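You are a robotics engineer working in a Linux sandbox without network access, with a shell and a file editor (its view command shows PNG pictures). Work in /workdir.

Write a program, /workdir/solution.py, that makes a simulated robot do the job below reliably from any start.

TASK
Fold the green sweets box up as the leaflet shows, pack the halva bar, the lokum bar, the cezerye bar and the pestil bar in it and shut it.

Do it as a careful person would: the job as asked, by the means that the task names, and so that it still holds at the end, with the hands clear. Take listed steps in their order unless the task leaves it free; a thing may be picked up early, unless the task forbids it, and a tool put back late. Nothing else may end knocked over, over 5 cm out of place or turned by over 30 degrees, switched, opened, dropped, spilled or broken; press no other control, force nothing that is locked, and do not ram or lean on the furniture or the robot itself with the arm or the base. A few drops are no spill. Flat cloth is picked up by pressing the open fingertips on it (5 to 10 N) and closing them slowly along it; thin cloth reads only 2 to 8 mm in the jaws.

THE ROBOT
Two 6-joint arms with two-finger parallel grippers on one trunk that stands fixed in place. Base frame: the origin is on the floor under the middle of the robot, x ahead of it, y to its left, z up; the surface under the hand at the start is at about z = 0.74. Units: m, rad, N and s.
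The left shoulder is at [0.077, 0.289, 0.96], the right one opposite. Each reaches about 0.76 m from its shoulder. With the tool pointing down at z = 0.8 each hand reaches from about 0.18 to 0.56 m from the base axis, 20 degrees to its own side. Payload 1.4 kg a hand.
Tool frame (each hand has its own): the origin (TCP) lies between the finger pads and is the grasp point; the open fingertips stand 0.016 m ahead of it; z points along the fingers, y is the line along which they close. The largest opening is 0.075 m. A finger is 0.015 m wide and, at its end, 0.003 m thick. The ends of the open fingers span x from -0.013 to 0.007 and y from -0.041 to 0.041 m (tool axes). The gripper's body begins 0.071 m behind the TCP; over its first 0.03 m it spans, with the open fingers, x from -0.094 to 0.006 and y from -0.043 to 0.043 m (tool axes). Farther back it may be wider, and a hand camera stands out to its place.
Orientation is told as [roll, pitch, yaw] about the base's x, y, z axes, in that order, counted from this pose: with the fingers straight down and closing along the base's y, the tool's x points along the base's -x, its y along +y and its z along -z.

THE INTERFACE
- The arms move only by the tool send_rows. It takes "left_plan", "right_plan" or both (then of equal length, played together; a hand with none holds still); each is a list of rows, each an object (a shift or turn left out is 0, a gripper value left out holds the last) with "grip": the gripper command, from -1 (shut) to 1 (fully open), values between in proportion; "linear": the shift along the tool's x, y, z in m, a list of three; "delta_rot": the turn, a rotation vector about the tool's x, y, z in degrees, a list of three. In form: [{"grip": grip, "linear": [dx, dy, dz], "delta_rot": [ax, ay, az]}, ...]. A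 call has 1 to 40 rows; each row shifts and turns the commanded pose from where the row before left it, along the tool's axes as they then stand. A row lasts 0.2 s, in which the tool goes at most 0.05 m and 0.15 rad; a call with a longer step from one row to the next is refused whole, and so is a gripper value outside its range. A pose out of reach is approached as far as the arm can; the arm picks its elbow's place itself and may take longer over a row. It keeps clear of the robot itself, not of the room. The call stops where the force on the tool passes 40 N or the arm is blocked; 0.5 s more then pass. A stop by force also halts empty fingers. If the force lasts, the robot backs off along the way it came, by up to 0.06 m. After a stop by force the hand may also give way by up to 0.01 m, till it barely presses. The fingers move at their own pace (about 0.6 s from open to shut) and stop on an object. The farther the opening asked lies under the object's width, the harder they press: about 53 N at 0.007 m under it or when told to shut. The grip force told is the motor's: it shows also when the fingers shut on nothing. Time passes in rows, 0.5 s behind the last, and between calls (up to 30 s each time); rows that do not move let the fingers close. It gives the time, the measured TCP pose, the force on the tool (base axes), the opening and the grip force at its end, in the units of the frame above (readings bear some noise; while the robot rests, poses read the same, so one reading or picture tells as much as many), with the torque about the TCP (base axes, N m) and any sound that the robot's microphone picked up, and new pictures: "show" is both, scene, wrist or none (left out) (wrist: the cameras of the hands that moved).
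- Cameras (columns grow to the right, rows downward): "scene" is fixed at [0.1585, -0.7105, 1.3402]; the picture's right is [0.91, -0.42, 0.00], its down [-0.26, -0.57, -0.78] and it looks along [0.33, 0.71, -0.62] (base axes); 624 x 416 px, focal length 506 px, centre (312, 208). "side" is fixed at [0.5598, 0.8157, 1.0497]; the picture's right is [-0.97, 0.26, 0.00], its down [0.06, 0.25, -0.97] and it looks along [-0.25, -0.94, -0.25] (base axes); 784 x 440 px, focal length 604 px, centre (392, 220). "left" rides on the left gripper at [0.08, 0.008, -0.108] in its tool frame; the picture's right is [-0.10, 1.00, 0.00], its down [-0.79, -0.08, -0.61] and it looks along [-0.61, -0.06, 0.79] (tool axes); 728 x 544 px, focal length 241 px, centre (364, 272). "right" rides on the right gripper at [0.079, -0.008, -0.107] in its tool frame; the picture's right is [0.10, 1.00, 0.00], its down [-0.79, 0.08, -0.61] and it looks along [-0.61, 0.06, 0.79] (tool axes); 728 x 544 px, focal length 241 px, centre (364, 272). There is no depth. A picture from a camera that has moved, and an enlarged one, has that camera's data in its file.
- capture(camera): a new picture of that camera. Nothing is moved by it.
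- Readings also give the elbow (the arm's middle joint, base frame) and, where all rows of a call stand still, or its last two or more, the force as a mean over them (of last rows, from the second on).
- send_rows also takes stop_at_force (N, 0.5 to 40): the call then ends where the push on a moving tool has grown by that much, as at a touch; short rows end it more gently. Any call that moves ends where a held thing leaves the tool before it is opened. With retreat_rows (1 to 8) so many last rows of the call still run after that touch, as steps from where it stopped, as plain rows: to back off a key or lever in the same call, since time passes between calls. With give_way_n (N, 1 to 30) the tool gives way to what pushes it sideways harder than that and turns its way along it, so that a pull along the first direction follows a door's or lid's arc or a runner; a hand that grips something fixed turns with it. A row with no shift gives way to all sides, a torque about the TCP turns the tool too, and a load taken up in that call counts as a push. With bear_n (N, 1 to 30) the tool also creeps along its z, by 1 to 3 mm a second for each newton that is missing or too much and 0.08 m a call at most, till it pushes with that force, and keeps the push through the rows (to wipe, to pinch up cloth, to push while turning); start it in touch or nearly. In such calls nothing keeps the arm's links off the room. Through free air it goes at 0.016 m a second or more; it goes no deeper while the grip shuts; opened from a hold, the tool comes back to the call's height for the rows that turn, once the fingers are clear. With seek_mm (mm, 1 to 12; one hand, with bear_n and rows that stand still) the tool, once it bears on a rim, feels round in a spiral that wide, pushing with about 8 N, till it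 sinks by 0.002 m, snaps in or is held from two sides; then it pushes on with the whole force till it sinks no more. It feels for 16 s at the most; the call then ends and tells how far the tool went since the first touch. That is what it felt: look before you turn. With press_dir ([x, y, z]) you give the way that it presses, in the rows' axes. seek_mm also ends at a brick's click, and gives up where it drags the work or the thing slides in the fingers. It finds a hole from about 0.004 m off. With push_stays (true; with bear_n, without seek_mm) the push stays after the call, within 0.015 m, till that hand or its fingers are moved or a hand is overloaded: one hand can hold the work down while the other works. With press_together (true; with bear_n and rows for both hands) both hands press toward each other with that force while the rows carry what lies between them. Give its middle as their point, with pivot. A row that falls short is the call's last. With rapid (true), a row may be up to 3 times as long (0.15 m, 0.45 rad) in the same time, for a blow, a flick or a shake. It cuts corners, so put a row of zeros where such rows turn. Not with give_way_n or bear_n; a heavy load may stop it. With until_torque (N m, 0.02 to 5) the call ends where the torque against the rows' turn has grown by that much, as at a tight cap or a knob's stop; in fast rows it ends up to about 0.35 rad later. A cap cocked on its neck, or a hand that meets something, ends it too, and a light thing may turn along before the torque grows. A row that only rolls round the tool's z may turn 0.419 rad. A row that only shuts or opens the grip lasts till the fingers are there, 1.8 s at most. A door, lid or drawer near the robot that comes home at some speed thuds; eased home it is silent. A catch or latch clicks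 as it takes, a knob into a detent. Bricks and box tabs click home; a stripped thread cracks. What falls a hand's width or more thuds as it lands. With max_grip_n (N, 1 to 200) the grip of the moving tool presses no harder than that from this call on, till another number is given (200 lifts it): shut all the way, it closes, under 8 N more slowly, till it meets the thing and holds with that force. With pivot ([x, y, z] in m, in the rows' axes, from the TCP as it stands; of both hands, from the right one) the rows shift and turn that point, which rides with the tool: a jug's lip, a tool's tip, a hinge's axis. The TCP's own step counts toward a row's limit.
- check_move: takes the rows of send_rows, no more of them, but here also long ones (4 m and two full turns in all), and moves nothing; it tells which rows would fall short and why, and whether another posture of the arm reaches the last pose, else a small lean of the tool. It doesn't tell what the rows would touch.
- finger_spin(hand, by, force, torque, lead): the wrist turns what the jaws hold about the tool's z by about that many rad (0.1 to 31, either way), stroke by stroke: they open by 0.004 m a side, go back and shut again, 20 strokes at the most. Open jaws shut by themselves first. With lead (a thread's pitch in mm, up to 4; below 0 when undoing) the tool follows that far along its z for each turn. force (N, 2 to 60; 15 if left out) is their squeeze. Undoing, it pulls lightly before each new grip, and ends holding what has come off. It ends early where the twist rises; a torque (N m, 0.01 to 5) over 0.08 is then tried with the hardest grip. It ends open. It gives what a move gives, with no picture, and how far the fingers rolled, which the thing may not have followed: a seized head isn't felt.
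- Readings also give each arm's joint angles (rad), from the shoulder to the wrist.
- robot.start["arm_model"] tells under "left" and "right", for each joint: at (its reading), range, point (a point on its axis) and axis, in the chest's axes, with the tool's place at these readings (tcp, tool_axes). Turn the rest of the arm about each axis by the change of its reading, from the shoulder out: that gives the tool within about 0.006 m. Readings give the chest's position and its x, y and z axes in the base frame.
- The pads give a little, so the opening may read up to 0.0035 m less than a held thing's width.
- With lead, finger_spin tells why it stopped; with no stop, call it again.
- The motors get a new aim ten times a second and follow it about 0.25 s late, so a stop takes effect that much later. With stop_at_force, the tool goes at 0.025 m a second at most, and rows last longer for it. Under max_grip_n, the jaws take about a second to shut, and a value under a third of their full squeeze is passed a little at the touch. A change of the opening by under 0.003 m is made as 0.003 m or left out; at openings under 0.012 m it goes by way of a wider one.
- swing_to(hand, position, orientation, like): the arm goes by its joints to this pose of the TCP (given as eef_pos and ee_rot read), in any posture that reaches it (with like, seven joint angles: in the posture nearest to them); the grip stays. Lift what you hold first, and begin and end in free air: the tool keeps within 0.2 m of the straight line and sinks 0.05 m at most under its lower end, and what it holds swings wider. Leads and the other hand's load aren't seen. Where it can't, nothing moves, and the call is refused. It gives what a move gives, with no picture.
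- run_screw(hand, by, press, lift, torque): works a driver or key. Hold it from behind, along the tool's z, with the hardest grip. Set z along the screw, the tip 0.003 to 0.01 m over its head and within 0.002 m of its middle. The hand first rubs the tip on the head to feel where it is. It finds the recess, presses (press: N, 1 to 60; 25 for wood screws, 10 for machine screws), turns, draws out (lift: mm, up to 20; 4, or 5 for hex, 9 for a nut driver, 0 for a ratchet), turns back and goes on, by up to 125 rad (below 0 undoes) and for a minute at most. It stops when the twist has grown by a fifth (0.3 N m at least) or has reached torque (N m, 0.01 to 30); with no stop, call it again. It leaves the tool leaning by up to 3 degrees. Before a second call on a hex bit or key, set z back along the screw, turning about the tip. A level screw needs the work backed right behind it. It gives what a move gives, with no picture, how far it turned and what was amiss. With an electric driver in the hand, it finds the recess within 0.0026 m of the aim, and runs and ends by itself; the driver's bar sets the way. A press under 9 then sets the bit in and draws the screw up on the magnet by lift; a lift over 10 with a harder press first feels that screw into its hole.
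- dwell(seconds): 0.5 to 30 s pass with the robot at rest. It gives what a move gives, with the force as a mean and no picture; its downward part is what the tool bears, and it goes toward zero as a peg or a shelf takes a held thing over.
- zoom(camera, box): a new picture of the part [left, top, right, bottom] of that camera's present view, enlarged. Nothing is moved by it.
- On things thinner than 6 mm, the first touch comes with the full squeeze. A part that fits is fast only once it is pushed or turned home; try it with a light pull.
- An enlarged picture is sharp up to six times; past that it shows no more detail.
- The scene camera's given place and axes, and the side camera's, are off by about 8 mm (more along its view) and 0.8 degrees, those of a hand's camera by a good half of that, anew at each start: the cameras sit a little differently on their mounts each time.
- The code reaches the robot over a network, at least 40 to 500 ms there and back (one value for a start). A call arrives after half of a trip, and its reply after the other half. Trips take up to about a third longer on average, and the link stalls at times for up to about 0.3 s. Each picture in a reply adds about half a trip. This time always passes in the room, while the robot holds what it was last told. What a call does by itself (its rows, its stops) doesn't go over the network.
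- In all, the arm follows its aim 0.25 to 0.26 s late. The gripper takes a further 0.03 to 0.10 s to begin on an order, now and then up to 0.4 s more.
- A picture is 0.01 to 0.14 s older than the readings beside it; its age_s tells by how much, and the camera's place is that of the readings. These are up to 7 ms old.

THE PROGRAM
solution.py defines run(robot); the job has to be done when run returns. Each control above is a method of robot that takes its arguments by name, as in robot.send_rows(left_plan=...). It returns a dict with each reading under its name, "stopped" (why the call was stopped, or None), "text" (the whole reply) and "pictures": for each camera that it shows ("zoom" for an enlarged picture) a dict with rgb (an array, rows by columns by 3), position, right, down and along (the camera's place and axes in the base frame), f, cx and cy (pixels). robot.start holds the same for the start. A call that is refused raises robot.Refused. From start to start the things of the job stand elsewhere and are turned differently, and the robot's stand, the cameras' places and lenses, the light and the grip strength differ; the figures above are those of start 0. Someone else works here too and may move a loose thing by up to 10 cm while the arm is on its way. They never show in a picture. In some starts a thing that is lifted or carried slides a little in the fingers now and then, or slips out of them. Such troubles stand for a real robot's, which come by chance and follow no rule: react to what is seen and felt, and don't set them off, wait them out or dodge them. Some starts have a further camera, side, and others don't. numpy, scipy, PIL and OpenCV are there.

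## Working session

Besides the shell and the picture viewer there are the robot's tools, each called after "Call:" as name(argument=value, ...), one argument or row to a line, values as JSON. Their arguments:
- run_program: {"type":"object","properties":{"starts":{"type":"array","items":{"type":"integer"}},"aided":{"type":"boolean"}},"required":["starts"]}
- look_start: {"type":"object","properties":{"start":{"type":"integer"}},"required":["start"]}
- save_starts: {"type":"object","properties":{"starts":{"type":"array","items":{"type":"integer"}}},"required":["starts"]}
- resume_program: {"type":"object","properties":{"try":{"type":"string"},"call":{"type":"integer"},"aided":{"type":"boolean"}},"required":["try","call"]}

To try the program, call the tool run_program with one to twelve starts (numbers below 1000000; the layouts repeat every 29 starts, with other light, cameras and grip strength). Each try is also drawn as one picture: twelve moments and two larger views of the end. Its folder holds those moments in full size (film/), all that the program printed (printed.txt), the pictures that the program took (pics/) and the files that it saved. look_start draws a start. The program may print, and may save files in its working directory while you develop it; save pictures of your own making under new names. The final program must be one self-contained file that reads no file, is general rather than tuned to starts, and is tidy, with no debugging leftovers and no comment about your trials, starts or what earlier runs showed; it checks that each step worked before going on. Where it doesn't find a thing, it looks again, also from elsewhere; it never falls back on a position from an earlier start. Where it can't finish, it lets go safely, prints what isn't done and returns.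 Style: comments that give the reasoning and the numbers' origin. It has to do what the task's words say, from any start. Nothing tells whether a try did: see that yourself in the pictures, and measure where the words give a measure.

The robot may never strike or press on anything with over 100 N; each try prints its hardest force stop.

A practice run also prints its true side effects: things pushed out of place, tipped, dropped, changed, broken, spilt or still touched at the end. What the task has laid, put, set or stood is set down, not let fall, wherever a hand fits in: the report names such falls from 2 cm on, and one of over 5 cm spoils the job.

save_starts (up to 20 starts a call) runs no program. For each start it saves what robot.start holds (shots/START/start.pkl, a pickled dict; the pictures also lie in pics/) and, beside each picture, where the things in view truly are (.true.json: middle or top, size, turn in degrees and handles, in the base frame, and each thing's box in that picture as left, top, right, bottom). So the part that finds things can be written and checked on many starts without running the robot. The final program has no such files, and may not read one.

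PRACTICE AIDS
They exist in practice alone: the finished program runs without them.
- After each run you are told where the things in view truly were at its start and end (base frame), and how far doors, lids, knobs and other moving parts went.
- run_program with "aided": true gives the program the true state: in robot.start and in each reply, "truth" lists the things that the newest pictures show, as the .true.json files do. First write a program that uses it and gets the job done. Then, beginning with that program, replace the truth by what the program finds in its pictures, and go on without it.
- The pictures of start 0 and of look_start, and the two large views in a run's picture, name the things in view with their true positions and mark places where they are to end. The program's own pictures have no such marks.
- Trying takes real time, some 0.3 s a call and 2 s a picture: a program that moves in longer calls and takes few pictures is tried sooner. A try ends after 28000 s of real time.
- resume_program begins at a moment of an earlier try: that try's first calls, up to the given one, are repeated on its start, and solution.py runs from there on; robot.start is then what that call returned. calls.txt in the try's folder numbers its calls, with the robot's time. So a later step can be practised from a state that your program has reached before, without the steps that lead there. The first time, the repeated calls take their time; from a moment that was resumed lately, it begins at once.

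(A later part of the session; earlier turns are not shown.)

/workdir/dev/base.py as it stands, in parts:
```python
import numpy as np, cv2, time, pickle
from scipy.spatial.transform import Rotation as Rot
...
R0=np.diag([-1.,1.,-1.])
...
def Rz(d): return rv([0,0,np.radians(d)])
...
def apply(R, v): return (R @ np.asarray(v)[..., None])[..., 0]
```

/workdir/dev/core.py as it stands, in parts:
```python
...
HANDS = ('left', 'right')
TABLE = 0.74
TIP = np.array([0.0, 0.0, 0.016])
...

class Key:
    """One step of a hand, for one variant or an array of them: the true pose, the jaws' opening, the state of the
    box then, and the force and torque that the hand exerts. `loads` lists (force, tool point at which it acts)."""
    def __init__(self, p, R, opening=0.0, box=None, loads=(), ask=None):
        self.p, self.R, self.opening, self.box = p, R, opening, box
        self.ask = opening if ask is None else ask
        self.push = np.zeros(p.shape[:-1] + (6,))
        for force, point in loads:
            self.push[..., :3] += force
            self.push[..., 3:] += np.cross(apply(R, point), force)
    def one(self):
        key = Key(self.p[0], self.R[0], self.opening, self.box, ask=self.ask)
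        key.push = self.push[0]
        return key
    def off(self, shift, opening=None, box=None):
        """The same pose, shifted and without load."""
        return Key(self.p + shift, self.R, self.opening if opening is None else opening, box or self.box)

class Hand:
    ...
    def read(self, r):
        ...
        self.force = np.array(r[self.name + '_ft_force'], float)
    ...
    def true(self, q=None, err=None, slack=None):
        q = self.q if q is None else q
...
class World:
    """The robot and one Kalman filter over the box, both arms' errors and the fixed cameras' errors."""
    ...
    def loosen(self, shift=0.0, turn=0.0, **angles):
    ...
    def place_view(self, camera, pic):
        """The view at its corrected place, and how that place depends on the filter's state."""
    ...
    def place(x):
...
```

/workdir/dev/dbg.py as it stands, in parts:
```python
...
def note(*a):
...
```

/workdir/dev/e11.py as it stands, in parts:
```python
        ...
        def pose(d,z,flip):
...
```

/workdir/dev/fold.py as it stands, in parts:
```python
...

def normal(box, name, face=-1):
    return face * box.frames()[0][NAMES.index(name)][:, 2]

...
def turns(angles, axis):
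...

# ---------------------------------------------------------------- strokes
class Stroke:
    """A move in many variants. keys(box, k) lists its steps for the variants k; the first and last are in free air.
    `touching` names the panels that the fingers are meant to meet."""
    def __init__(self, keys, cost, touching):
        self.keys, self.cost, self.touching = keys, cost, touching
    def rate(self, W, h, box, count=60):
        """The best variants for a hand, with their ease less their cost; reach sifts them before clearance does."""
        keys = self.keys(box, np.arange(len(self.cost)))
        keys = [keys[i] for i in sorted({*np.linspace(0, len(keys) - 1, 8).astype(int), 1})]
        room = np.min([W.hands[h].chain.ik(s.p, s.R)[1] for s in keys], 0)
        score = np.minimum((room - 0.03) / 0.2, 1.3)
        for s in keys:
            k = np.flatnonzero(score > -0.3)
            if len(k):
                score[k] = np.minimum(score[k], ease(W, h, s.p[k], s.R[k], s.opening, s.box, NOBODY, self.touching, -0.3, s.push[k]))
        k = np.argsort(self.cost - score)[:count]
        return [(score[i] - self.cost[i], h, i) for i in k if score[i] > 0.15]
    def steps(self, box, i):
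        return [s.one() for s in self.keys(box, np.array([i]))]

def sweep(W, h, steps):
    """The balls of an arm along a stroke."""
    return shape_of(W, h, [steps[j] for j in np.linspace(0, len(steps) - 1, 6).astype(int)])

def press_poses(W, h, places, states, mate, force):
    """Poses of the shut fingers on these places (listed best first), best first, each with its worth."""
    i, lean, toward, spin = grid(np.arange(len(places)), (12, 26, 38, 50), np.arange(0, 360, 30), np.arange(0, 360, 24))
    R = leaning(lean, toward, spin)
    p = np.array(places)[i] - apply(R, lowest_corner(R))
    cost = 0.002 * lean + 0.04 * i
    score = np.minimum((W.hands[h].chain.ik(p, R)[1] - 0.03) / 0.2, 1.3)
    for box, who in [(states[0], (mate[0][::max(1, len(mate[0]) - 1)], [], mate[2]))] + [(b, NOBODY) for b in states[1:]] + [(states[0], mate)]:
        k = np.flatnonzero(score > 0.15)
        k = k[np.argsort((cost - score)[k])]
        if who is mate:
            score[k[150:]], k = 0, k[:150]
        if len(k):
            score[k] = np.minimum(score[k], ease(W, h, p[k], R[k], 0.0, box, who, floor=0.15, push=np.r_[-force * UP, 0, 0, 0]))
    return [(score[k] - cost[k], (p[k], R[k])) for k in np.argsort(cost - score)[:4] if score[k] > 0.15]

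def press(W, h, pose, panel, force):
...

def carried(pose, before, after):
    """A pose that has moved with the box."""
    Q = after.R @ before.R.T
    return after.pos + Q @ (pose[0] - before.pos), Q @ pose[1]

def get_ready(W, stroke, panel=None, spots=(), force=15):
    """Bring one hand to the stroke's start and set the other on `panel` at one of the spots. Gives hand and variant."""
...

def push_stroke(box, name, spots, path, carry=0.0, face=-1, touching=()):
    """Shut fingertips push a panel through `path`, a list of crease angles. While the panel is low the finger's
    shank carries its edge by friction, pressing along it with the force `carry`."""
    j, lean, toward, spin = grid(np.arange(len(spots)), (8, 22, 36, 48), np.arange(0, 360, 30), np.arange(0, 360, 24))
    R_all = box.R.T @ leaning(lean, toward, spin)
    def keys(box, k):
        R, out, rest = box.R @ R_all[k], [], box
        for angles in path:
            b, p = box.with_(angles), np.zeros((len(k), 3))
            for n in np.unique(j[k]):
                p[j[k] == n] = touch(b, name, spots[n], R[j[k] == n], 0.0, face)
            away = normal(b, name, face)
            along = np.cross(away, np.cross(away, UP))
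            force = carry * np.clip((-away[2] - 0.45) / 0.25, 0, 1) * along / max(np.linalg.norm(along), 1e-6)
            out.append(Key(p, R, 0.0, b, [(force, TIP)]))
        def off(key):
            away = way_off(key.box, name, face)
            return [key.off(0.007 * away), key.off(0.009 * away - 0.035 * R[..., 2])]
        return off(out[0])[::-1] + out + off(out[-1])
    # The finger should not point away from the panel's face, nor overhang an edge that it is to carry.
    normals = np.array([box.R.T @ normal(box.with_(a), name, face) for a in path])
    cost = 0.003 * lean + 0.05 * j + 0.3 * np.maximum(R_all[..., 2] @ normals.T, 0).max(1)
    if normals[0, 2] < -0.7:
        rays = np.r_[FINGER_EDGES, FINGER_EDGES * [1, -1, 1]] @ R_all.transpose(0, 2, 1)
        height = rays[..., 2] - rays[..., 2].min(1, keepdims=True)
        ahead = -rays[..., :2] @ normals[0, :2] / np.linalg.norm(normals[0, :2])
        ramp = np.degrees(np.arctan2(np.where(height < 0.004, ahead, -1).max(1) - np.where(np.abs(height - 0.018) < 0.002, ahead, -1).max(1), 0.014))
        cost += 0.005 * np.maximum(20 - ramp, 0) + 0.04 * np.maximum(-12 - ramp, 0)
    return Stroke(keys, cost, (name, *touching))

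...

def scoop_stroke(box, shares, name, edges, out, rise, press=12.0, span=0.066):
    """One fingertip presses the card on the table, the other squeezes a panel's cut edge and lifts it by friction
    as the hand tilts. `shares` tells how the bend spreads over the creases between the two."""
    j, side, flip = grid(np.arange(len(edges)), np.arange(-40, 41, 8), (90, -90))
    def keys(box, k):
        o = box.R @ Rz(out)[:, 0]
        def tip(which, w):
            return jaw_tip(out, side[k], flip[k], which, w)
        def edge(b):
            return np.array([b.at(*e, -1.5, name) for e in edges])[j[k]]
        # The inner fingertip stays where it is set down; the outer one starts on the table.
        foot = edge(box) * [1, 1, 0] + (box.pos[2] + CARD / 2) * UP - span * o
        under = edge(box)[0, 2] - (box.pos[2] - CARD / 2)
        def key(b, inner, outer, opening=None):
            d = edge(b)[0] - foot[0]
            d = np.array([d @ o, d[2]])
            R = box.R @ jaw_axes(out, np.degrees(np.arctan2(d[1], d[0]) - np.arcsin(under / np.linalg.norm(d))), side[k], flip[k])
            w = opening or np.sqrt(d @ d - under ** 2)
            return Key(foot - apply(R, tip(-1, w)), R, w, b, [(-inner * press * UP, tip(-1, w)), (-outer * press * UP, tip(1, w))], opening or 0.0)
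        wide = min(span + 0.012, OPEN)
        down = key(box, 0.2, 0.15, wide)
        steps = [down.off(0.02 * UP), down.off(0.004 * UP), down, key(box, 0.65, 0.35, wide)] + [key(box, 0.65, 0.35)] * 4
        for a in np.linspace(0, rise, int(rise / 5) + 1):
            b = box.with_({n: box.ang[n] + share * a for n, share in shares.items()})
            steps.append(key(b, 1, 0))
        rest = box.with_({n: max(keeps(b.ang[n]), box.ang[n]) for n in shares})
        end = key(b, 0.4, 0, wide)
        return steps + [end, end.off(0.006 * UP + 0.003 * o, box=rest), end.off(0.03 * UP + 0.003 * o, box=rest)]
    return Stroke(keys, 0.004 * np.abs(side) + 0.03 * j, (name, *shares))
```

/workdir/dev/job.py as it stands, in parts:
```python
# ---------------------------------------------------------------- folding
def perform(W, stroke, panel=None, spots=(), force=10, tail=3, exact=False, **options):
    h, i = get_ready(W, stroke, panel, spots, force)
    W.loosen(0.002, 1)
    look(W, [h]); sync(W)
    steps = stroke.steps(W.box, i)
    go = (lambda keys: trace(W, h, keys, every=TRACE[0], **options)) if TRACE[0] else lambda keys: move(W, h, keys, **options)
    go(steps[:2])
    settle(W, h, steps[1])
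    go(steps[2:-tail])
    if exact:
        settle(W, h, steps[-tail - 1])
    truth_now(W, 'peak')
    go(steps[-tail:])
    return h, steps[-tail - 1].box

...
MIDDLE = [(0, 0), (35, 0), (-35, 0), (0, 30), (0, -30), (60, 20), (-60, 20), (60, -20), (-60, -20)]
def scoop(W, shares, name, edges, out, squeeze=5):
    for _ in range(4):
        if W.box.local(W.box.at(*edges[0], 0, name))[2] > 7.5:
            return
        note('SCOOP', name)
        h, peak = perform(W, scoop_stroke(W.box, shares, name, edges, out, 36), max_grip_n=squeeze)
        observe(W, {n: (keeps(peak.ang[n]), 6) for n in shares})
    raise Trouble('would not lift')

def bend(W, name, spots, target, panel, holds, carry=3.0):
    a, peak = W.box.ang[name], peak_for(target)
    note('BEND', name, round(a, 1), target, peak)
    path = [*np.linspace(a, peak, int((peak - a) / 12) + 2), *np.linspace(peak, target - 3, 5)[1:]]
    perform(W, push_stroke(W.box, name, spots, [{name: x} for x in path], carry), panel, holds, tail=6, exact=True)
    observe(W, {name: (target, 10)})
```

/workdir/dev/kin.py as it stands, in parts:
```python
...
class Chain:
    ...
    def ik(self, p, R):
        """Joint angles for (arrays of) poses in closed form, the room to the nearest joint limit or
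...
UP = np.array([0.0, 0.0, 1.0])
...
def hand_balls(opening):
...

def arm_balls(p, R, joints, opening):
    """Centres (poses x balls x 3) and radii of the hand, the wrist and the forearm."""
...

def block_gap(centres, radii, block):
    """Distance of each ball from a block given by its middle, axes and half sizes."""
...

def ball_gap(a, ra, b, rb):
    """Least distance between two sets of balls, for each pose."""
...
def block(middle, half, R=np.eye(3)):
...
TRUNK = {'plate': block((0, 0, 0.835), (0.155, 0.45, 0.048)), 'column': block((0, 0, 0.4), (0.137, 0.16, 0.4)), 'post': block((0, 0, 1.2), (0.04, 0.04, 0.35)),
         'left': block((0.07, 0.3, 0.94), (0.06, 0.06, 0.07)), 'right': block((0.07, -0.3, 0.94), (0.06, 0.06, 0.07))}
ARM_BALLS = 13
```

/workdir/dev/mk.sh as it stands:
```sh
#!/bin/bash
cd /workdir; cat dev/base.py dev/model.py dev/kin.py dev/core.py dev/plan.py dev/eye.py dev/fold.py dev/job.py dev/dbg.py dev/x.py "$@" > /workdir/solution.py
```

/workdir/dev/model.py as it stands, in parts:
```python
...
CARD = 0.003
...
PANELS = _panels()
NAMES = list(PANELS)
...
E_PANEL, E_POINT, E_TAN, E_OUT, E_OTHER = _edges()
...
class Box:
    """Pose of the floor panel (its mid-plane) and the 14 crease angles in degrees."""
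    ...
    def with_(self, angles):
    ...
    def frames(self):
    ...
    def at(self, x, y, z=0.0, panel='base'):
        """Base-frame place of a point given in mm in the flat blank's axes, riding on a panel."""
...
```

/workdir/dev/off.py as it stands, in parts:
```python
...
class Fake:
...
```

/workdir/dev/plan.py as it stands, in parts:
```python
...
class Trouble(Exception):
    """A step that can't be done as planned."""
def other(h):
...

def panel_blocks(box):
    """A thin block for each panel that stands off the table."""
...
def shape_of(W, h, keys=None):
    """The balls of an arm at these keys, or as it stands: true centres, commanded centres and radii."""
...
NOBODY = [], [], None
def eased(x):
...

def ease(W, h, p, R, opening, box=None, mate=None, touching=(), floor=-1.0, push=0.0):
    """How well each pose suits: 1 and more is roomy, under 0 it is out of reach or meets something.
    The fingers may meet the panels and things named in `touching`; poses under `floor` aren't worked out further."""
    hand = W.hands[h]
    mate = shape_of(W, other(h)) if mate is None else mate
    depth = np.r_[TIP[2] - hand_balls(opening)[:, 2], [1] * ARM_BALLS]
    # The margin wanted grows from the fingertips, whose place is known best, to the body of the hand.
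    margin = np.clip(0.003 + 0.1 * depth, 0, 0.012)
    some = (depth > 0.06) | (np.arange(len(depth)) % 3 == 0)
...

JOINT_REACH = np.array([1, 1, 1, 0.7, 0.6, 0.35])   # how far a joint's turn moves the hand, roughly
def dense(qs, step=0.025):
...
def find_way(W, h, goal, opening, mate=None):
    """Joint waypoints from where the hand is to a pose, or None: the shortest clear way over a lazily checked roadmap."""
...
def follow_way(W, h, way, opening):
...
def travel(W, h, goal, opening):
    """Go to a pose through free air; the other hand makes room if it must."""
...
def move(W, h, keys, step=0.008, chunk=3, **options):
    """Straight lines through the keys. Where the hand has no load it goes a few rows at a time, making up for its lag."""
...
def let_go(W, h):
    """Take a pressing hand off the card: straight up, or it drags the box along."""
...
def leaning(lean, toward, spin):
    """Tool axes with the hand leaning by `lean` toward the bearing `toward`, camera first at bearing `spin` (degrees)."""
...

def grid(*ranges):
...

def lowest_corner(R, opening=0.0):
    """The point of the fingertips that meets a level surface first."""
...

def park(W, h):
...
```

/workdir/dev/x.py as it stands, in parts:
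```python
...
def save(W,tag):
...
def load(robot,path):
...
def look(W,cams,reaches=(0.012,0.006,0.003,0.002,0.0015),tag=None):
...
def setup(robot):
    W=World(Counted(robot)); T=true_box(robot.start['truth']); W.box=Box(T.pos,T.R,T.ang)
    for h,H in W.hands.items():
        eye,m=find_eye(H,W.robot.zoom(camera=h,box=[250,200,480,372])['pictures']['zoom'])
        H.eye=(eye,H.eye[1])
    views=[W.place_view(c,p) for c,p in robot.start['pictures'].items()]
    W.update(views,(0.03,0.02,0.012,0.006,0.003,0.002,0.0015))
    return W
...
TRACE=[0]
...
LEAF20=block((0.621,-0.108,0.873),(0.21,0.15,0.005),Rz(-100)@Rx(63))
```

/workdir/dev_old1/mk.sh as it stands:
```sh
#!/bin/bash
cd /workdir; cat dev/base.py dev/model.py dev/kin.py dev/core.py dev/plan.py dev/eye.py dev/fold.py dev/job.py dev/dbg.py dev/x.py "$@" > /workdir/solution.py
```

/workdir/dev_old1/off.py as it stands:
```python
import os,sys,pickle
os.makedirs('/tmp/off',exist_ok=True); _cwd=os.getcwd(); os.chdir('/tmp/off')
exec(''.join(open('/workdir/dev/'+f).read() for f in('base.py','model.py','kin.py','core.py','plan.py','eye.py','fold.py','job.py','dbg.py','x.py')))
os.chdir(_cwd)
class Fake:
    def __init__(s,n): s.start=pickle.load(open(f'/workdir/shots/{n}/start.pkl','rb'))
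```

View /tmp/m.png

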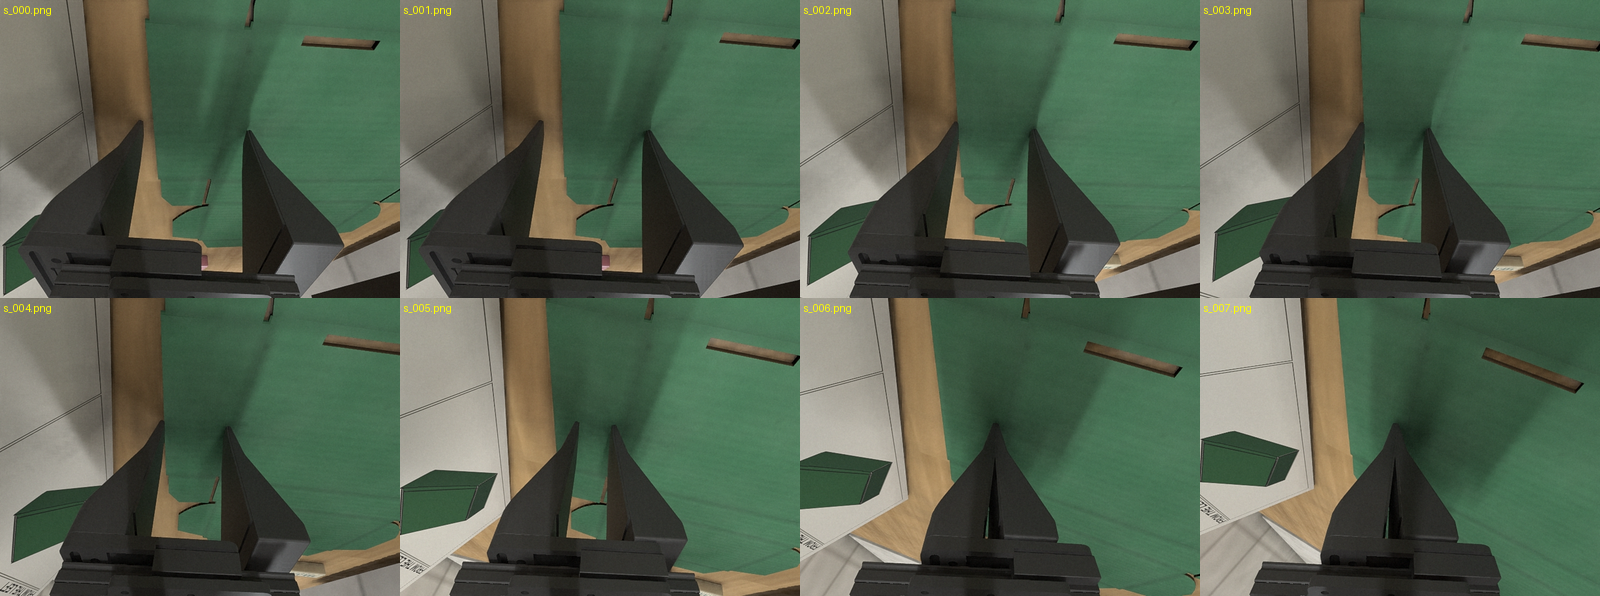

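```bash
cd /workdir; cat dev/e17.py | cut -c1-220; for d in runs/02[5-9]* runs/03[0-2]*; do echo $d $(grep -c tips $d/log.txt); done; grep -h -m14 "tips" runs/028*/log.txt | sed 's/\.0\b//g; s/, / /g' | cut -c1-170
```

```text
def run(robot):
    try: run2(robot)
    except Exception:
        import traceback; note(traceback.format_exc()[-900:])
def run2(robot):
    W=setup(robot); TRACE[0]=2
    W.things['leaflet']=block((0.66,-0.115,0.873),(0.21,0.0965,0.133),Rz(-100))
    for t,s,G in (('+',1,10),('-',-1,12)):
        n='side'+t
        for k in range(3):
            a=W.box.ang[n]
            if a>30: break
            note('SCOOP',n,G)
            stroke=scoop_stroke(W.box,n,n,[(s*141.5,y) for y in(0,-25,25,-45,45)],90-90*s,34 if a<3 else 52-a,20,G)
            perform(W,stroke,max_grip_n=G); observe(W,{n:(a+15,8)})
        save(W,n)
        note('PINCH')
        perform(W,pinch_stroke(W.box,n,[(s*96.5,y) for y in(0,-25,25,-45,45)],90-90*s,90),max_grip_n=25); observe(W,{n:(90,8)})
runs/025_start20 0
runs/026_start20 0
runs/027_start20 20
runs/028_start20 0
runs/029_start20 0
runs/030_start20 37
runs/031_start20 12
runs/032_start20 21
```

```bash
cd /workdir; grep -h -m22 -E "tips|SCOOP|TRUE" runs/030*/log.txt | sed 's/\.0\b//g; s/, / /g' | cut -c1-150; echo;  grep -h -m14 -E "tips|SCOOP|TRUE" runs/027*/log.txt | sed 's/\.0\b//g; s/, / /g' | cut -c1-150
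```

```text
SCOOP side+ 10
   s 0 tips [146.6 48.3 0.7] [71.8 47.8 4.7] w 74.9 74 G 0.1 lag [1 3 2] [1 -1 -0] push [0 0 0] F [-4 -2 -4]  box [-3 2] 0
   s 1 tips [144.5 49.2 -3.3] [70 49.1 -0.2] w 74.6 74 G 0 lag [3 3 3] [1 0 -0] push [0 0 -20] F [1 2 -23]  box [-3 2] 0
   s 2 tips [140.8 49.2 -1.9] [72.4 49.2 0.8] w 68.4 56 G 9.8 lag [1 2 1] [1 0 -0] push [0 0 -20] F [-4 -2 -19]  box [-2 2] 0
   s 3 tips [141.1 49.5 3.4] [73 49.4 1.9] w 68.2 54 G 9.3 lag [0 2 1] [0 0 -0] push [0 0 -19] F [-6 -1 -18] side+ 6 box [-2 2] 0
   s 4 tips [138.7 49.6 12.8] [73.5 49.7 2.3] w 66.1 53 G 7.9 lag [0 1 -0] [0 0 0] push [0 0 -19] F [-4 -1 -16] side+ 17 box [-2 2] 0
   s 5 tips [123.8 49.6 15.7] [74.1 49.5 2] w 51.6 52 G 0.1 lag [6 1 3] [0 -1 0] push [0 0 -21] F [-2 -2 -17] side+ 5 box [-1 2] 0
   s 6 tips [145.9 48.8 29.1] [75.8 49 3.9] w 74.5 75 G 0 lag [-2 2 -1] [0 -0 0] push [0 0 -6] F [6 4 -7] side+ 5 box [-1 2] 0
   s 7 tips [148.7 50 56] [78.6 49.8 30.4] w 74.6 75 G 0.1 lag [-2 1 2] [0 -0 -0] push [0 0 0] F [1 0 3] side+ 5 box [-1 2] 0
SCOOP side+ 10
   s 8 tips [147.8 51.7 3] [73.3 51.4 6.3] w 74.6 74 G 0 lag [-0 -1 0] [-0 0 -0] push [0 0 0] F [2 2 -2]  box [-4 4] 0
   s 9 tips [145.9 51.8 -3.5] [71.8 51.1 -0.4] w 74.2 74 G 0.1 lag [1 0 3] [1 0 -1] push [0 0 -20] F [1 -1 -24]  box [-4 4] 0
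   s 10 tips [140 53.5 -2.6] [73 52.9 -0.1] w 67 56 G 9.7 lag [1 -3 2] [0 0 -1] push [0 0 -20] F [-3 -2 -17]  box [-2 4] 0
   s 11 tips [139.9 53.7 0.8] [73.3 53.1 -0.1] w 66.6 54 G 9 lag [0 -2 2] [-0 0 -1] push [0 0 -20] F [-5 -3 -17] side+ 10 box [-2 4] 0
   s 12 tips [137.2 53.8 9.1] [76.7 53.8 0.5] w 61.1 53 G 7.3 lag [-1 -3 2] [-0 0 -0] push [0 0 -20] F [-4 -4 -16] side+ 20 box [-3 4] 0
   s 13 tips [132.7 54.2 14.8] [78.7 54.2 0.4] w 55.8 51 G 7.2 lag [-1 -3 3] [-1 0 -0] push [0 0 -21] F [-4 -1 -16] side+ 27 box [-4 4] 0
   s 14 tips [126.8 52.2 17.8] [77.8 52.3 -1.3] w 52.6 50 G 6.9 lag [0 -1 6] [-1 -0 -0] push [0 0 -24] F [-4 -2 -17] side+ 35 box [-5 4] 0
   s 15 tips [122.3 52.2 20.8] [79 52.3 -2.4] w 49.2 47 G 6.4 lag [-1 -1 8] [-1 -1 -0] push [0 0 -26] F [-5 -2 -20] side+ 42 box [-5 4] 0
   s 16 tips [143.8 48.7 43] [77.9 48.5 7.2] w 75 75 G 0.1 lag [-2 3 1] [0 -0 0] push [0 0 0] F [-2 -1 3] side+ 17 box [-8 3] 0
   s 17 tips [143.9 48.9 67.4] [78.1 48.8 31.4] w 75 75 G 0.1 lag [-2 2 1] [0 -0 -0] push [0 0 0] F [-1 -2 3] side+ 17 box [-8 3] 0
SCOOP side+ 10
   s 18 tips [147.4 25.8 3.6] [72.4 25.4 6.8] w 75 74 G 0.2 lag [-1 0 -1] [-0 -0 -0] push [0 0 0] F [-1 -1 -2]  box [-4 5] 0

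SCOOP side+ 10
   s 0 tips [148.4 48 15.3] [73.5 48.2 19.1] w 75 74 G 0 lag [0 3 5] [0 -0 0] push [0 0 0] F [-9 -6 2]  box [-3 2] 0
   s 1 tips [149.4 51.2 5.2] [74.4 51.1 7.9] w 75 74 G 0 lag [-1 -0 -1] [-0 0 -0] push [0 0 0] F [-0 1 -3]  box [-3 2] 0
   s 2 tips [148.5 51.4 -0.6] [73.7 51.3 2.2] w 74.9 74 G 0 lag [-1 -0 -1] [-0 0 -0] push [0 0 -6] F [2 3 -9]  box [-3 2] 0
   s 3 tips [147.4 51.4 -2.8] [72.5 51.2 0.1] w 74.9 74 G 0.1 lag [0 -0 2] [0 0 -0] push [0 0 -20] F [-1 1 -21]  box [-3 2] 0
   s 4 tips [141.2 51.3 -1.3] [75 51.3 1.2] w 66.2 62 G 10.3 lag [-0 -0 1] [0 0 -0] push [0 0 -20] F [-7 -3 -17]  box [-1 2] 0
   s 5 tips [140.9 51.3 -1.6] [74.7 51.3 0.8] w 66.2 62 G 10.2 lag [-0 -0 1] [0 0 -0] push [0 0 -20] F [-2 -0 -18]  box [-1 2] 0
   s 6 tips [142.1 51.2 -1.8] [76 51.2 0.5] w 66.2 62 G 10.4 lag [-2 -0 1] [0 1 0] push [0 0 -20] F [3 3 -18]  box [-1 2] 0
   s 7 tips [141.7 51.8 3.2] [75.6 51.9 1.7] w 66.1 62 G 9.2 lag [-2 -0 1] [-0 0 0] push [0 0 -19] F [-5 -3 -17] side+ 5 box [-2 2] 0
   s 8 tips [140.9 51.6 7.4] [75.4 51.7 1.9] w 65.8 62 G 8 lag [-1 -1 0] [-0 0 0] push [0 0 -19] F [-4 -2 -17] side+ 10 box [-2 2] 0
   s 9 tips [139.6 52.2 11.7] [77.2 52.3 2.2] w 63.1 61 G 9 lag [-2 -1 0] [-0 1 0] push [0 0 -19] F [-4 -2 -16] side+ 16 box [-2 2] 0
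   s 10 tips [137.8 52.4 15.4] [76.6 52.5 2.2] w 62.6 61 G 6.5 lag [-1 -2 0] [-0 1 0] push [0 0 -20] F [-5 -2 -17] side+ 21 box [-2 2] 0
   s 11 tips [135.9 52.5 18.2] [77.3 52.8 2] w 60.8 60 G 5.9 lag [-1 -2 1] [-1 0 0] push [0 0 -21] F [-3 -2 -17] side+ 25 box [-2 2] 0
   s 12 tips [132.4 52.5 21.2] [76.7 52.5 1.8] w 59 59 G 0.1 lag [-0 -2 1] [-0 0 -0] push [0 0 -22] F [-3 -2 -17] side+ 8 box [-2 2] 0
```

```bash
cd /workdir; python3 - <<'E'
s=open('dev/plan.py').read()
a=s.index("def ease(");b=s.index("JOINT_REACH =")
s=s[:a]+'''DEPTH = np.r_[TIP[2] - hand_balls(0)[:, 2], [1] * ARM_BALLS]     # of each ball behind the fingertips
MARGIN = np.clip(0.003 + 0.1 * DEPTH, 0, 0.012)                  # grows from the tips, whose place is known best
SOME = (DEPTH > 0.06) | (np.arange(len(DEPTH)) % 3 == 0)

def clearance(c, r, blocks, touching=(), table=True):
    """For each pose, the least gap of its balls from the table and the blocks, in margins."""
    depth = DEPTH[:len(r)]
    gap = np.where((depth > 0.02) & table, c[..., 2] - r - TABLE - CARD, 1)
    low, high = c.min((0, 1)) - 0.09, c.max((0, 1)) + 0.09
    for name, b in blocks.items():
        size = np.abs(b[1]) @ b[2]
        if np.all(b[0] + size > low) and np.all(b[0] - size < high):
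            gap = np.minimum(gap, np.where(depth > 0.045 if name in touching else True, block_gap(c, r, b), 1))
    return eased((gap / MARGIN[:len(r)]).min(1))

def ease(W, h, p, R, opening, box=None, mate=None, touching=(), floor=-1.0, push=0.0):
    """How well each pose suits: 1 and more is roomy, under 0 it is out of reach or meets something.
    The fingers may meet the panels and things named in `touching`; poses under `floor` aren't worked out further."""
    hand = W.hands[h]
    mate = shape_of(W, other(h)) if mate is None else mate
    trunk = {name: b for name, b in TRUNK.items() if name != h}
    score = np.full(len(p), 2.0)
    # The true pose must clear the room; the commanded one, which the robot checks itself, must clear the robot.
    for told in (0, 1):
        k = np.flatnonzero(score > floor)
        pk, Rk = hand.told(p[k], R[k], np.broadcast_to(push, (len(p), 6))[k]) if told else (p[k], R[k])
        _, room, joints = hand.chain.ik(pk, Rk)
        score[k] = np.minimum(score[k], eased((room + 0.02) / 0.05 if told else (room - 0.03) / 0.2))
        m = score[k] > floor
        if not m.any():
            break
        k, (c, r) = k[m], arm_balls(pk[m], Rk[m], joints[m], opening)
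        if told:
            score[k] = np.minimum(score[k], clearance(c, r + 0.004, trunk, table=False))
        else:
            score[k] = np.minimum(score[k], clearance(c, r, {**trunk, **W.things, **panel_blocks(box or W.box)}, touching))
        for one in mate[told]:
            m = score[k] > floor
            if m.any():
                gap = ball_gap(c[m][:, SOME], r[SOME], one[None, SOME], mate[2][SOME])
                score[k[m]] = np.minimum(score[k[m]], eased((gap - 0.005 * told) / 0.012))
    return score

'''+s[b:]
open('dev/plan.py','w').write(s)

s=open('dev/core.py').read()
s=s.replace('''    def off(self, shift''','''    def carried(self, before, after):
        """The same step when the box is at another place."""
        key = Key(*carried((self.p, self.R), before, after), self.opening, after.with_(self.box.ang), ask=self.ask)
        key.push = (self.push.reshape(-1, 3) @ before.R @ after.R.T).reshape(self.push.shape)
        return key
    def off(self, shift''')
s=s.replace('''class Key:''','''def carried(pose, before, after):
    """Poses that have moved with the box."""
    Q = after.R @ before.R.T
    return after.pos + (pose[0] - before.pos) @ Q.T, Q @ pose[1]

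class Key:''')
open('dev/core.py','w').write(s)

s=open('dev/fold.py').read()
a=s.index("class Stroke:");b=s.index("def normal(box",s.index("class Stroke:")) if "def normal(box" in s[s.index("class Stroke:"):] else s.index("def push_stroke")
s=s[:a]+'''class Stroke:
    """A move in many variants. keys(box, k) lists its steps for the variants k; the first and last are in free air.
    `touching` names the panels that the fingers are meant to meet."""
    def __init__(self, box, keys, cost, touching):
        self.box, self.keys, self.cost, self.touching = box, keys, cost, touching
        steps = keys(box, np.arange(len(cost)))
        self.samples = [steps[i] for i in sorted({*np.linspace(0, len(steps) - 1, 9).astype(int), 1})]
        # How well the hand clears the box itself is the same wherever the box lies.
        self.bound = np.full(len(cost), 1.3)
        for s in self.samples:
            k, balls = np.flatnonzero(self.bound > 0), hand_balls(s.opening)
            if len(k):
                c = s.p[k, None] + balls[:, :3] @ s.R[k].transpose(0, 2, 1)
                self.bound[k] = np.minimum(self.bound[k], clearance(c, balls[:, 3], panel_blocks(s.box), touching))
    def rate(self, W, h, box, quick=False):
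        """The best variants for a hand, with their ease less their cost; reach sifts them before clearance does."""
        samples = [s if box is self.box else s.carried(self.box, box) for s in (self.samples[2::3] if quick else self.samples)]
        k = np.flatnonzero(self.bound > 0.15)
        score = self.bound[k]
        for step in ('reach', 'clearance'):
            for s in samples:
                if len(k):
                    new = (W.hands[h].chain.ik(s.p[k], s.R[k])[1] - 0.03) / 0.2 if step == 'reach' else ease(W, h, s.p[k], s.R[k], s.opening, s.box, NOBODY, self.touching, 0.1, s.push[k])
                    score = np.minimum(score, new)
                    k, score = k[score > 0.15], score[score > 0.15]
            order = np.argsort(self.cost[k] - score)
            if step == 'reach':
                order = order[:150:3] if quick else order[:400]
            k, score = k[order], score[order]
        return [(worth, h, i) for worth, i in zip(score - self.cost[k], k[:60])]
    def steps(self, box, i):
        return [s.one() for s in self.keys(box, np.array([i]))]

def sweep(W, h, steps):
    """The balls of an arm along a stroke."""
    return shape_of(W, h, [steps[j] for j in np.linspace(0, len(steps) - 1, 6).astype(int)])

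def press_poses(W, h, places, states, mate, force):
    """Poses of the shut fingers on these places (listed best first), best first, each with its worth."""
    i, lean, toward, spin = grid(np.arange(len(places)), (12, 26, 38, 50), np.arange(0, 360, 30), np.arange(0, 360, 24))
    R = leaning(lean, toward, spin)
    p = np.array(places)[i] - apply(R, lowest_corner(R))
    cost = 0.002 * lean + 0.02 * i
    score = np.minimum((W.hands[h].chain.ik(p, R)[1] - 0.03) / 0.2, 1.3)
    for box, who in [(states[0], (mate[0][::max(1, len(mate[0]) - 1)], [], mate[2]))] + [(b, NOBODY) for b in states[1:]] + [(states[0], mate)]:
        k = np.flatnonzero(score > 0.15)
        k = k[np.argsort((cost - score)[k])]
        if who is mate:
            score[k[150:]], k = 0, k[:150]
        if len(k):
            score[k] = np.minimum(score[k], ease(W, h, p[k], R[k], 0.0, box, who, floor=0.15, push=np.r_[-force * UP, 0, 0, 0]))
    return [(score[k] - cost[k], (p[k], R[k])) for k in np.argsort(cost - score)[:4] if score[k] > 0.15]

def press(W, h, pose, force):
    """Come down on the box's floor from just above, looking first, and keep it pressed on the table."""
    before = W.box
    look(W, [h])
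    p, R = carried(pose, before, W.box)
    move(W, h, [Key(p + 0.004 * UP, R)] + [Key(p, R, loads=[(-u * force * UP, TIP)]) for u in (0.2, 0.6, 1)])
    W.hands[h].holds = True
    W.loosen(0.002, 1)

HOLD = 10.0
def pair(W, stroke, box, spots):
    """The best hand and variant for a stroke with the box at this place, and poses for the other hand on the spots."""
    options = sorted(sum((stroke.rate(W, h, box) for h in HANDS), []), reverse=True)
    best = -9, None, None, None
    for worth, h, i in options[:1] + options[2:40:7]:
        if worth < best[0] + 0.15:
            break
        if not spots:
            return worth, h, i, None
        steps = stroke.steps(box, i)
        states = [steps[j].box for j in (0, len(steps) // 3, len(steps) * 2 // 3, -4)]
        poses = press_poses(W, other(h), [box.at(*s, 1.5) for s in spots], states, sweep(W, h, steps), HOLD)
        if poses and min(worth, poses[0][0]) > best[0]:
            best = min(worth, poses[0][0]), h, i, poses
    return best

# ---------------------------------------------------------------- sliding the box to where a stroke is easy
def shifted(box, d):
    """The box moved by x, y (m) and turned (degrees)."""
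    return Box(box.pos + [d[0], d[1], 0], Rz(d[2]) @ box.R, box.ang)

def slide_is_free(W, d):
    """Whether the box meets nothing on the way, and its floor stays where the table is known to be."""
    Rs, ts = W.box.frames()
    rim = (ts[E_PANEL] + apply(Rs[E_PANEL], E_POINT))[::3] - W.box.pos
    n = int(np.hypot(d[0], d[1]) / 0.025 + abs(d[2]) / 6) + 2
    points = np.array([W.box.pos + [u * d[0], u * d[1], 0] + rim @ Rz(u * d[2]).T for u in np.linspace(0, 1, n)])
    gap = np.min([block_gap(points, 0, b).min(1) for b in (TRUNK['plate'], TRUNK['column'], *W.things.values())], 0)
    end = shifted(W.box, d)
    corners = [end.at(x, y)[:2] for x in (-90, 90) for y in (-60, 60)]
    return gap.min() >= min(0.012, gap[0] - 0.001) and all(cv2.pointPolygonTest(W.table, c.tolist(), False) > 0 for c in corners)

def slide_stroke(box, d, force=7.0, span=0.06):
    """Two open fingertips press the floor, and carry it along as they grip better than the table does."""
    j, spin, side = grid(np.arange(5), np.arange(0, 360, 15), (-30, -15, 0, 15, 30))
    spots = np.array([(0, 0), (35, 0), (-35, 0), (0, 20), (0, -20)]) / 1000
    R_all = turns(spin, 2) @ turns(side, 1) @ R0
    def keys(box, k):
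        def key(u, load):
            b = shifted(box, u * np.array(d))
            R, tip = b.R @ R_all[k], lowest_corner(R_all[k])
            return Key(b.pos + spots[j[k]] @ b.R[:, :2].T + CARD / 2 * UP - apply(R, tip), R, span, b, [(-load * force * UP, tip)])
        a, z = key(0, 0.3), key(1, 0.3)
        way = [key(u, 1) for u in np.linspace(0, 1, int(np.hypot(d[0], d[1]) / 0.02 + abs(d[2]) / 8) + 2)]
        return [a.off(0.03 * UP), a.off(0.005 * UP), a] + way + [z, z.off(0.006 * UP), z.off(0.03 * UP)]
    return Stroke(box, keys, 0.003 * np.abs(side) + 0.05 * (j > 0), ())

def better_place(W, stroke, spots, now):
    """The slide that makes a stroke easiest for the least effort, or None; found by sampling ever closer round the best."""
    rng = np.random.default_rng(0)
    def effort(d):
        return 0.1 + 1.2 * np.hypot(d[0], d[1]) + 0.002 * abs(d[2])
    found = []
    for spread in (1, 1.5, 0.5, 0.3):
        middle = max(found)[1] if found and spread < 1 else np.r_[(np.array([0.38, 0]) - W.box.pos[:2]) / 2, 0]
        tries = middle + spread * rng.normal(0, 1, (200, 3)) * [0.04, 0.06, 30]
        for d in itertools.islice((d for d in tries if slide_is_free(W, d)), 20):
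            b = shifted(W.box, d)
            worths = [max([o[0] for o in stroke.rate(W, h, b, True)], default=-1) for h in HANDS]
            if spots:
                far = [np.linalg.norm(b.pos[:2] - W.hands[other(h)].chain.foot[:2]) for h in HANDS]
                worths = np.minimum(worths, (0.64 - np.array(far)) / 0.1)
            found.append((min(max(worths), 1.0) - effort(d), tuple(d)))
    best = now, None
    for guess, d in sorted(found, reverse=True)[:8]:
        if guess > best[0] + 0.1:
            worth = min(pair(W, stroke, shifted(W.box, d), spots)[0], pair(W, slide_stroke(W.box, d), W.box, ())[0] + 0.4, 1.0) - effort(d)
            best = max(best, (worth, d), key=lambda o: o[0])
    return best[1]

def get_ready(W, stroke, spots=(), may_slide=True):
    """Bring one hand to the stroke's start and set the other on the floor at one of the spots. Gives hand and variant."""
    worth, h, i, poses = pair(W, stroke, W.box, spots)
    for _ in range(3):
        d = better_place(W, stroke, spots, worth) if may_slide and worth < 0.55 else None
        if d is None:
            break
        note('SLIDE', round(worth, 2), np.round(d, 3))
        perform(W, slide_stroke(W.box, d), may_slide=False)
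        W.box = shifted(W.box, d)
        W.loosen(0.008, 3)
        look(W, [*HANDS, *W.fixed], WIDE)
        worth, h, i, poses = pair(W, stroke, W.box, spots)
        if worth > 0.3:
            break
    if h is None:
        raise Trouble('out of reach')
    note('READY', h, i, round(worth, 2))
    g, steps = other(h), stroke.steps(W.box, i)
    holder, mate = W.hands[g], sweep(W, h, steps)
    p, R = holder.true()
    stays = min(ease(W, g, p[None] + 0.004 * UP, R[None], holder.width, s.box, mate, push=holder.push)[0] for s in steps[::4])
    if spots and holder.holds and stays > 0.7 and min(np.linalg.norm(W.box.at(*s) - holder.tip()) for s in spots) < 0.025:
        way = find_way(W, h, (steps[0].p, steps[0].R), steps[0].opening)
        if way is not None:
            follow_way(W, h, way, steps[0].opening)
            return h, i
    let_go(W, g)
    if not spots and stays < 0.9:
        park(W, g)
    travel(W, h, (steps[0].p, steps[0].R), steps[0].opening)
    if not spots:
        return h, i
    for _, (p, R) in poses:
        way = find_way(W, g, (p + 0.02 * UP, R), 0.0)
        if way is not None:
            follow_way(W, g, way, 0.0)
            press(W, g, (p, R), HOLD)
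            return h, i
    raise Trouble('no way for the holding hand')
WIDE = (0.03, 0.02, 0.012, 0.006, 0.003, 0.002, 0.0015)

'''+s[b:]
s=s.replace("return Stroke(keys, cost, (name, *touching))","return Stroke(box, keys, cost, (name, *touching))").replace("return Stroke(keys, 0.004","return Stroke(box, keys, 0.004")
s=s.replace("rise, press=12.0, span=0.066","rise, press=20.0, span=0.066")
open('dev/fold.py','w').write(s)

s=open('dev/job.py').read()
s=s.replace("def perform(W, stroke, panel=None, spots=(), force=10, tail=3, exact=False, **options):\n    h, i = get_ready(W, stroke, panel, spots, force)","def perform(W, stroke, spots=(), tail=3, exact=False, may_slide=True, **options):\n    h, i = get_ready(W, stroke, spots, may_slide)")
s=s.replace("squeeze=5","squeeze=10").replace("target, panel, holds, carry","target, holds, carry").replace("carry), panel, holds,","carry), holds,")
open('dev/job.py','w').write(s)
s=open('dev/base.py').read()
s=s.replace("time, pickle","time, pickle, itertools")
open('dev/base.py','w').write(s)
s=open('dev/x.py').read()
s=s.replace("""    views=[W.place_view(c,p) for c,p in robot.start['pictures'].items()]
""","""    aid_things(W,robot.start['truth'])
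    views=[W.place_view(c,p) for c,p in robot.start['pictures'].items()]
""")
s+='''
def aid_things(W,truth):
    pts=[W.box.at(*(1000*p),0,n)[:2] for n in NAMES for p in PANELS[n]['outline']]
    for t in truth:
        if t['name'].endswith(' bar'):
            W.things[t['name'][:-4]]=block(t['centre'],(0.0425,0.016,0.0095),Rz(t['yaw'])); pts.append(t['centre'][:2])
    W.things['leaflet']=LEAF20
    m,R,half=W.things['leaflet']; pts+=[(m+R@[s*half[0],0,0])[:2] for s in(-1,1)]
    W.table=cv2.convexHull(np.array(pts,np.float32))
'''
open('dev/x.py','w').write(s)
E
cat > /tmp/t.py <<'E'
exec(open('/workdir/dev/off.py').read())
import json
W=World(Fake(20)); W.box=Box((0.354,-0.071,0.7415),Rz(0))
aid_things(W,sum([json.load(open(f'/workdir/shots/20/pics/000_{c}.true.json')) for c in('scene','side')],[]))
def show(st,n,spots=()):
    t=time.time(); w=pair(W,st,W.box,spots); print(n,round(w[0],2),w[1],round(time.time()-t,1),end=' ')
    if w[0]<0.55:
        t=time.time(); d=better_place(W,st,spots,w[0]); print('slide',d and np.round(d,3),round(time.time()-t,1),end=' ')
        if d: W.box=shifted(W.box,d); w=pair(W,st,W.box,spots); print('->',round(w[0],2),w[1],end='')
    print()
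for s,n in((1,'side+'),(-1,'side-')):
    show(scoop_stroke(W.box,{n:1},n,[(s*141.5,y) for y in(0,-25,25,-45,45)],90-90*s,36),n)
    W.box.ang[n]=14
    show(push_stroke(W.box,n,[(s*128,y) for y in(0,-35,35)],[{n:a} for a in[*np.linspace(14,137,11),120,100,80]],3),n,MIDDLE)
    W.box.ang[n]=82
for t,s in (('+',1),('-',-1)):
  for n,sp in(('fear'+t,(s*115,-100)),('bear'+t,(s*115,97))):
    show(push_stroke(W.box,n,[sp],[{n:a} for a in[*np.linspace(0,139,11),120,100,80]],3),n,MIDDLE); W.box.ang[n]=85
E
time python3 /tmp/t.py
```

```text
Traceback (most recent call last):
  File "/tmp/t.py", line 4, in <module>
    aid_things(W,sum([json.load(open(f'/workdir/shots/20/pics/000_{c}.true.json')) for c in('scene','side')],[]))
                 ~~~^^^^^^^^^^^^^^^^^^^^^^^^^^^^^^^^^^^^^^^^^^^^^^^^^^^^^^^^^^^^^^^^^^^^^^^^^^^^^^^^^^^^^^^^^^^^
TypeError: can only concatenate list (not "dict") to list

real	0m0.395s
user	0m0.456s
sys	0m0.064s
```

```bash
cd /workdir; python3 -c "
import json; d=json.load(open('/workdir/shots/20/pics/000_scene.true.json')); print(d.keys()); print(d['things'][1])"; cat >> dev/off.py <<'E'
import json,glob
def shot_truth(n): return sum([json.load(open(f))['things'] for f in glob.glob(f'/workdir/shots/{n}/pics/000_*.true.json')],[])
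E
sed -i 's/^aid_things(W,.*/aid_things(W,shot_truth(20))/' /tmp/t.py; time python3 /tmp/t.py
```

```text
dict_keys(['time_s', 'things'])
{'name': 'halva bar', 'centre': [0.273, 0.258, 0.749], 'size': [0.085, 0.032, 0.019], 'yaw': -1.0, 'tilt': 0, 'foot_top_z': [0.74, 0.759], 'box': [344, 283, 398, 317]}
side+ 1.13 right 0.1 
side+ 0.67 right 1.8 
side- 0.41 right 0.1 slide [ 0.018  0.002 -3.643] 2.7 -> 1.06 right
side- 0.55 right 1.2 
fear+ 1.03 right 1.0 
bear+ 1.0 left 1.3 
fear- 1.05 right 1.1 
bear- 1.05 left 2.1 
real	0m16.149s
user	0m15.209s
sys	0m1.140s
```

```bash
cd /workdir; cat > dev/e21.py <<'E'
def run2(robot):
    W=setup(robot); TRACE[0]=0
    for t,s in (('+',1),('-',-1)):
        n='side'+t
        scoop(W,{n:1},n,[(s*141.5,y) for y in(0,-25,25,-45,45)],90-90*s); save(W,'scooped'+t)
        bend(W,n,[(s*128,y) for y in(0,-35,35)],82,MIDDLE); save(W,n)
    for t,s in (('+',1),('-',-1)):
        bend(W,'fear'+t,[(s*115,-100)],85,MIDDLE)
        bend(W,'bear'+t,[(s*115,97)],85,MIDDLE); save(W,'ears'+t)
E
dev/mk.sh dev/e21.py
```

```text
(no output)
```

Call:
run_program(
  starts=[20],
  aided=true,
)

```text
start 20: the program ran to its end; ended at 430 s after 304 calls; force stops 0; side effects: gb box is still touched; picture: runs/037_start20/film.png
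truly, at the start (base frame, m): green sweets box middle [0.354, -0.071, 0.741], turned 0.0 degrees; halva bar middle [0.273, 0.258, 0.749], turned -1.0 degrees; green sweets box inside top [0.354, -0.069, 0.743], turned 0.0 degrees; lokum bar middle [0.446, 0.293, 0.749], turned 77.0 degrees; cezerye bar middle [0.25, -0.302, 0.749], turned -4.0 degrees; pestil bar middle [0.401, -0.289, 0.749], turned -174.0 degrees; green sweets box inner wall middle [0.354, -0.212, 0.741], turned to 0.0 degrees (shut 90.0, open 0.0); green sweets box wall top middle [0.354, -0.186, 0.741], turned to -0.0 degrees (shut 90.0, open 0.0); green sweets box front wall middle [0.354, -0.16, 0.741], turned to -0.0 degrees (shut 90.0, open 0.0); green sweets box left front ear middle [0.235, -0.163, 0.741], turned to -0.0 degrees (shut 90.0, open 0.0); green sweets box left lid wing middle [0.245, 0.105, 0.741], turned to 0.0 degrees (shut 90.0, open 0.0); green sweets box left back ear middle [0.235, 0.018, 0.741], turned to 0.0 degrees (shut 90.0, open 0.0); green sweets box lid middle [0.354, 0.102, 0.741], turned to -0.0 degrees (shut 90.0, open 0.0); green sweets box back wall middle [0.354, 0.018, 0.741], turned to -0.0 degrees (shut 90.0, open 0.0); green sweets box right front ear middle [0.473, -0.163, 0.741], turned to -0.0 degrees (shut 90.0, open 0.0); green sweets box left side middle [0.235, -0.071, 0.741], turned to 0.0 degrees (shut 90.0, open 0.0)
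truly, at the end (base frame, m): green sweets box middle [0.384, -0.043, 0.741], turned -4.0 degrees; halva bar middle [0.273, 0.258, 0.749], turned -1.0 degrees; green sweets box inside top [0.384, -0.041, 0.743], turned -4.0 degrees; lokum bar middle [0.446, 0.293, 0.749], turned 77.0 degrees; cezerye bar middle [0.25, -0.302, 0.749], turned -4.0 degrees; pestil bar middle [0.401, -0.289, 0.749], turned -174.0 degrees; green sweets box right side middle [0.503, -0.05, 0.746], turned to 11.5 degrees (shut 90.0, open 0.0); green sweets box left back ear middle [0.273, 0.053, 0.75], turned to 7.6 degrees (shut 90.0, open 0.0); green sweets box front wall middle [0.379, -0.132, 0.742], turned to 0.0 degrees (shut 90.0, open 0.0); green sweets box right front ear middle [0.496, -0.142, 0.747], turned to 2.9 degrees (shut 90.0, open 0.0); green sweets box right back ear middle [0.502, 0.019, 0.77], turned to 75.5 degrees (shut 90.0, open 0.0); green sweets box left side middle [0.266, -0.035, 0.747], turned to 13.2 degrees (shut 90.0, open 0.0); green sweets box wall top middle [0.377, -0.158, 0.742], turned to -0.0 degrees (shut 90.0, open 0.0); green sweets box back wall middle [0.39, 0.046, 0.741], turned to 0.0 degrees (shut 90.0, open 0.0); green sweets box left lid wing middle [0.287, 0.14, 0.742], turned to 0.0 degrees (shut 90.0, open 0.0); green sweets box inner wall middle [0.375, -0.183, 0.742], turned to -0.0 degrees (shut 90.0, open 0.0)
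truly, parts that move: green sweets box inner wall turns from 90 (shut) to 0 (open) degrees: 0 at the start, 0 to 0 on the way, -0 at the end; green sweets box wall top turns from 90 (shut) to 0 (open) degrees: -0 at the start, -0 to -0 on the way, -0 at the end; green sweets box front wall turns from 90 (shut) to 0 (open) degrees: -0 at the start, -0 to -0 on the way, 0 at the end; green sweets box left front ear turns from 90 (shut) to 0 (open) degrees: -0 at the start, -0 to 0.4 on the way, 0.4 at the end; green sweets box left lid wing turns from 90 (shut) to 0 (open) degrees: 0 at the start, 0 to 0 on the way, 0 at the end; green sweets box left back ear turns from 90 (shut) to 0 (open) degrees: 0 at the start, 0 to 7.6 on the way, 7.6 at the end; green sweets box lid turns from 90 (shut) to 0 (open) degrees: -0 at the start, -0 to -0 on the way, -0 at the end; green sweets box back wall turns from 90 (shut) to 0 (open) degrees: -0 at the start, -0 to -0 on the way, 0 at the end
```

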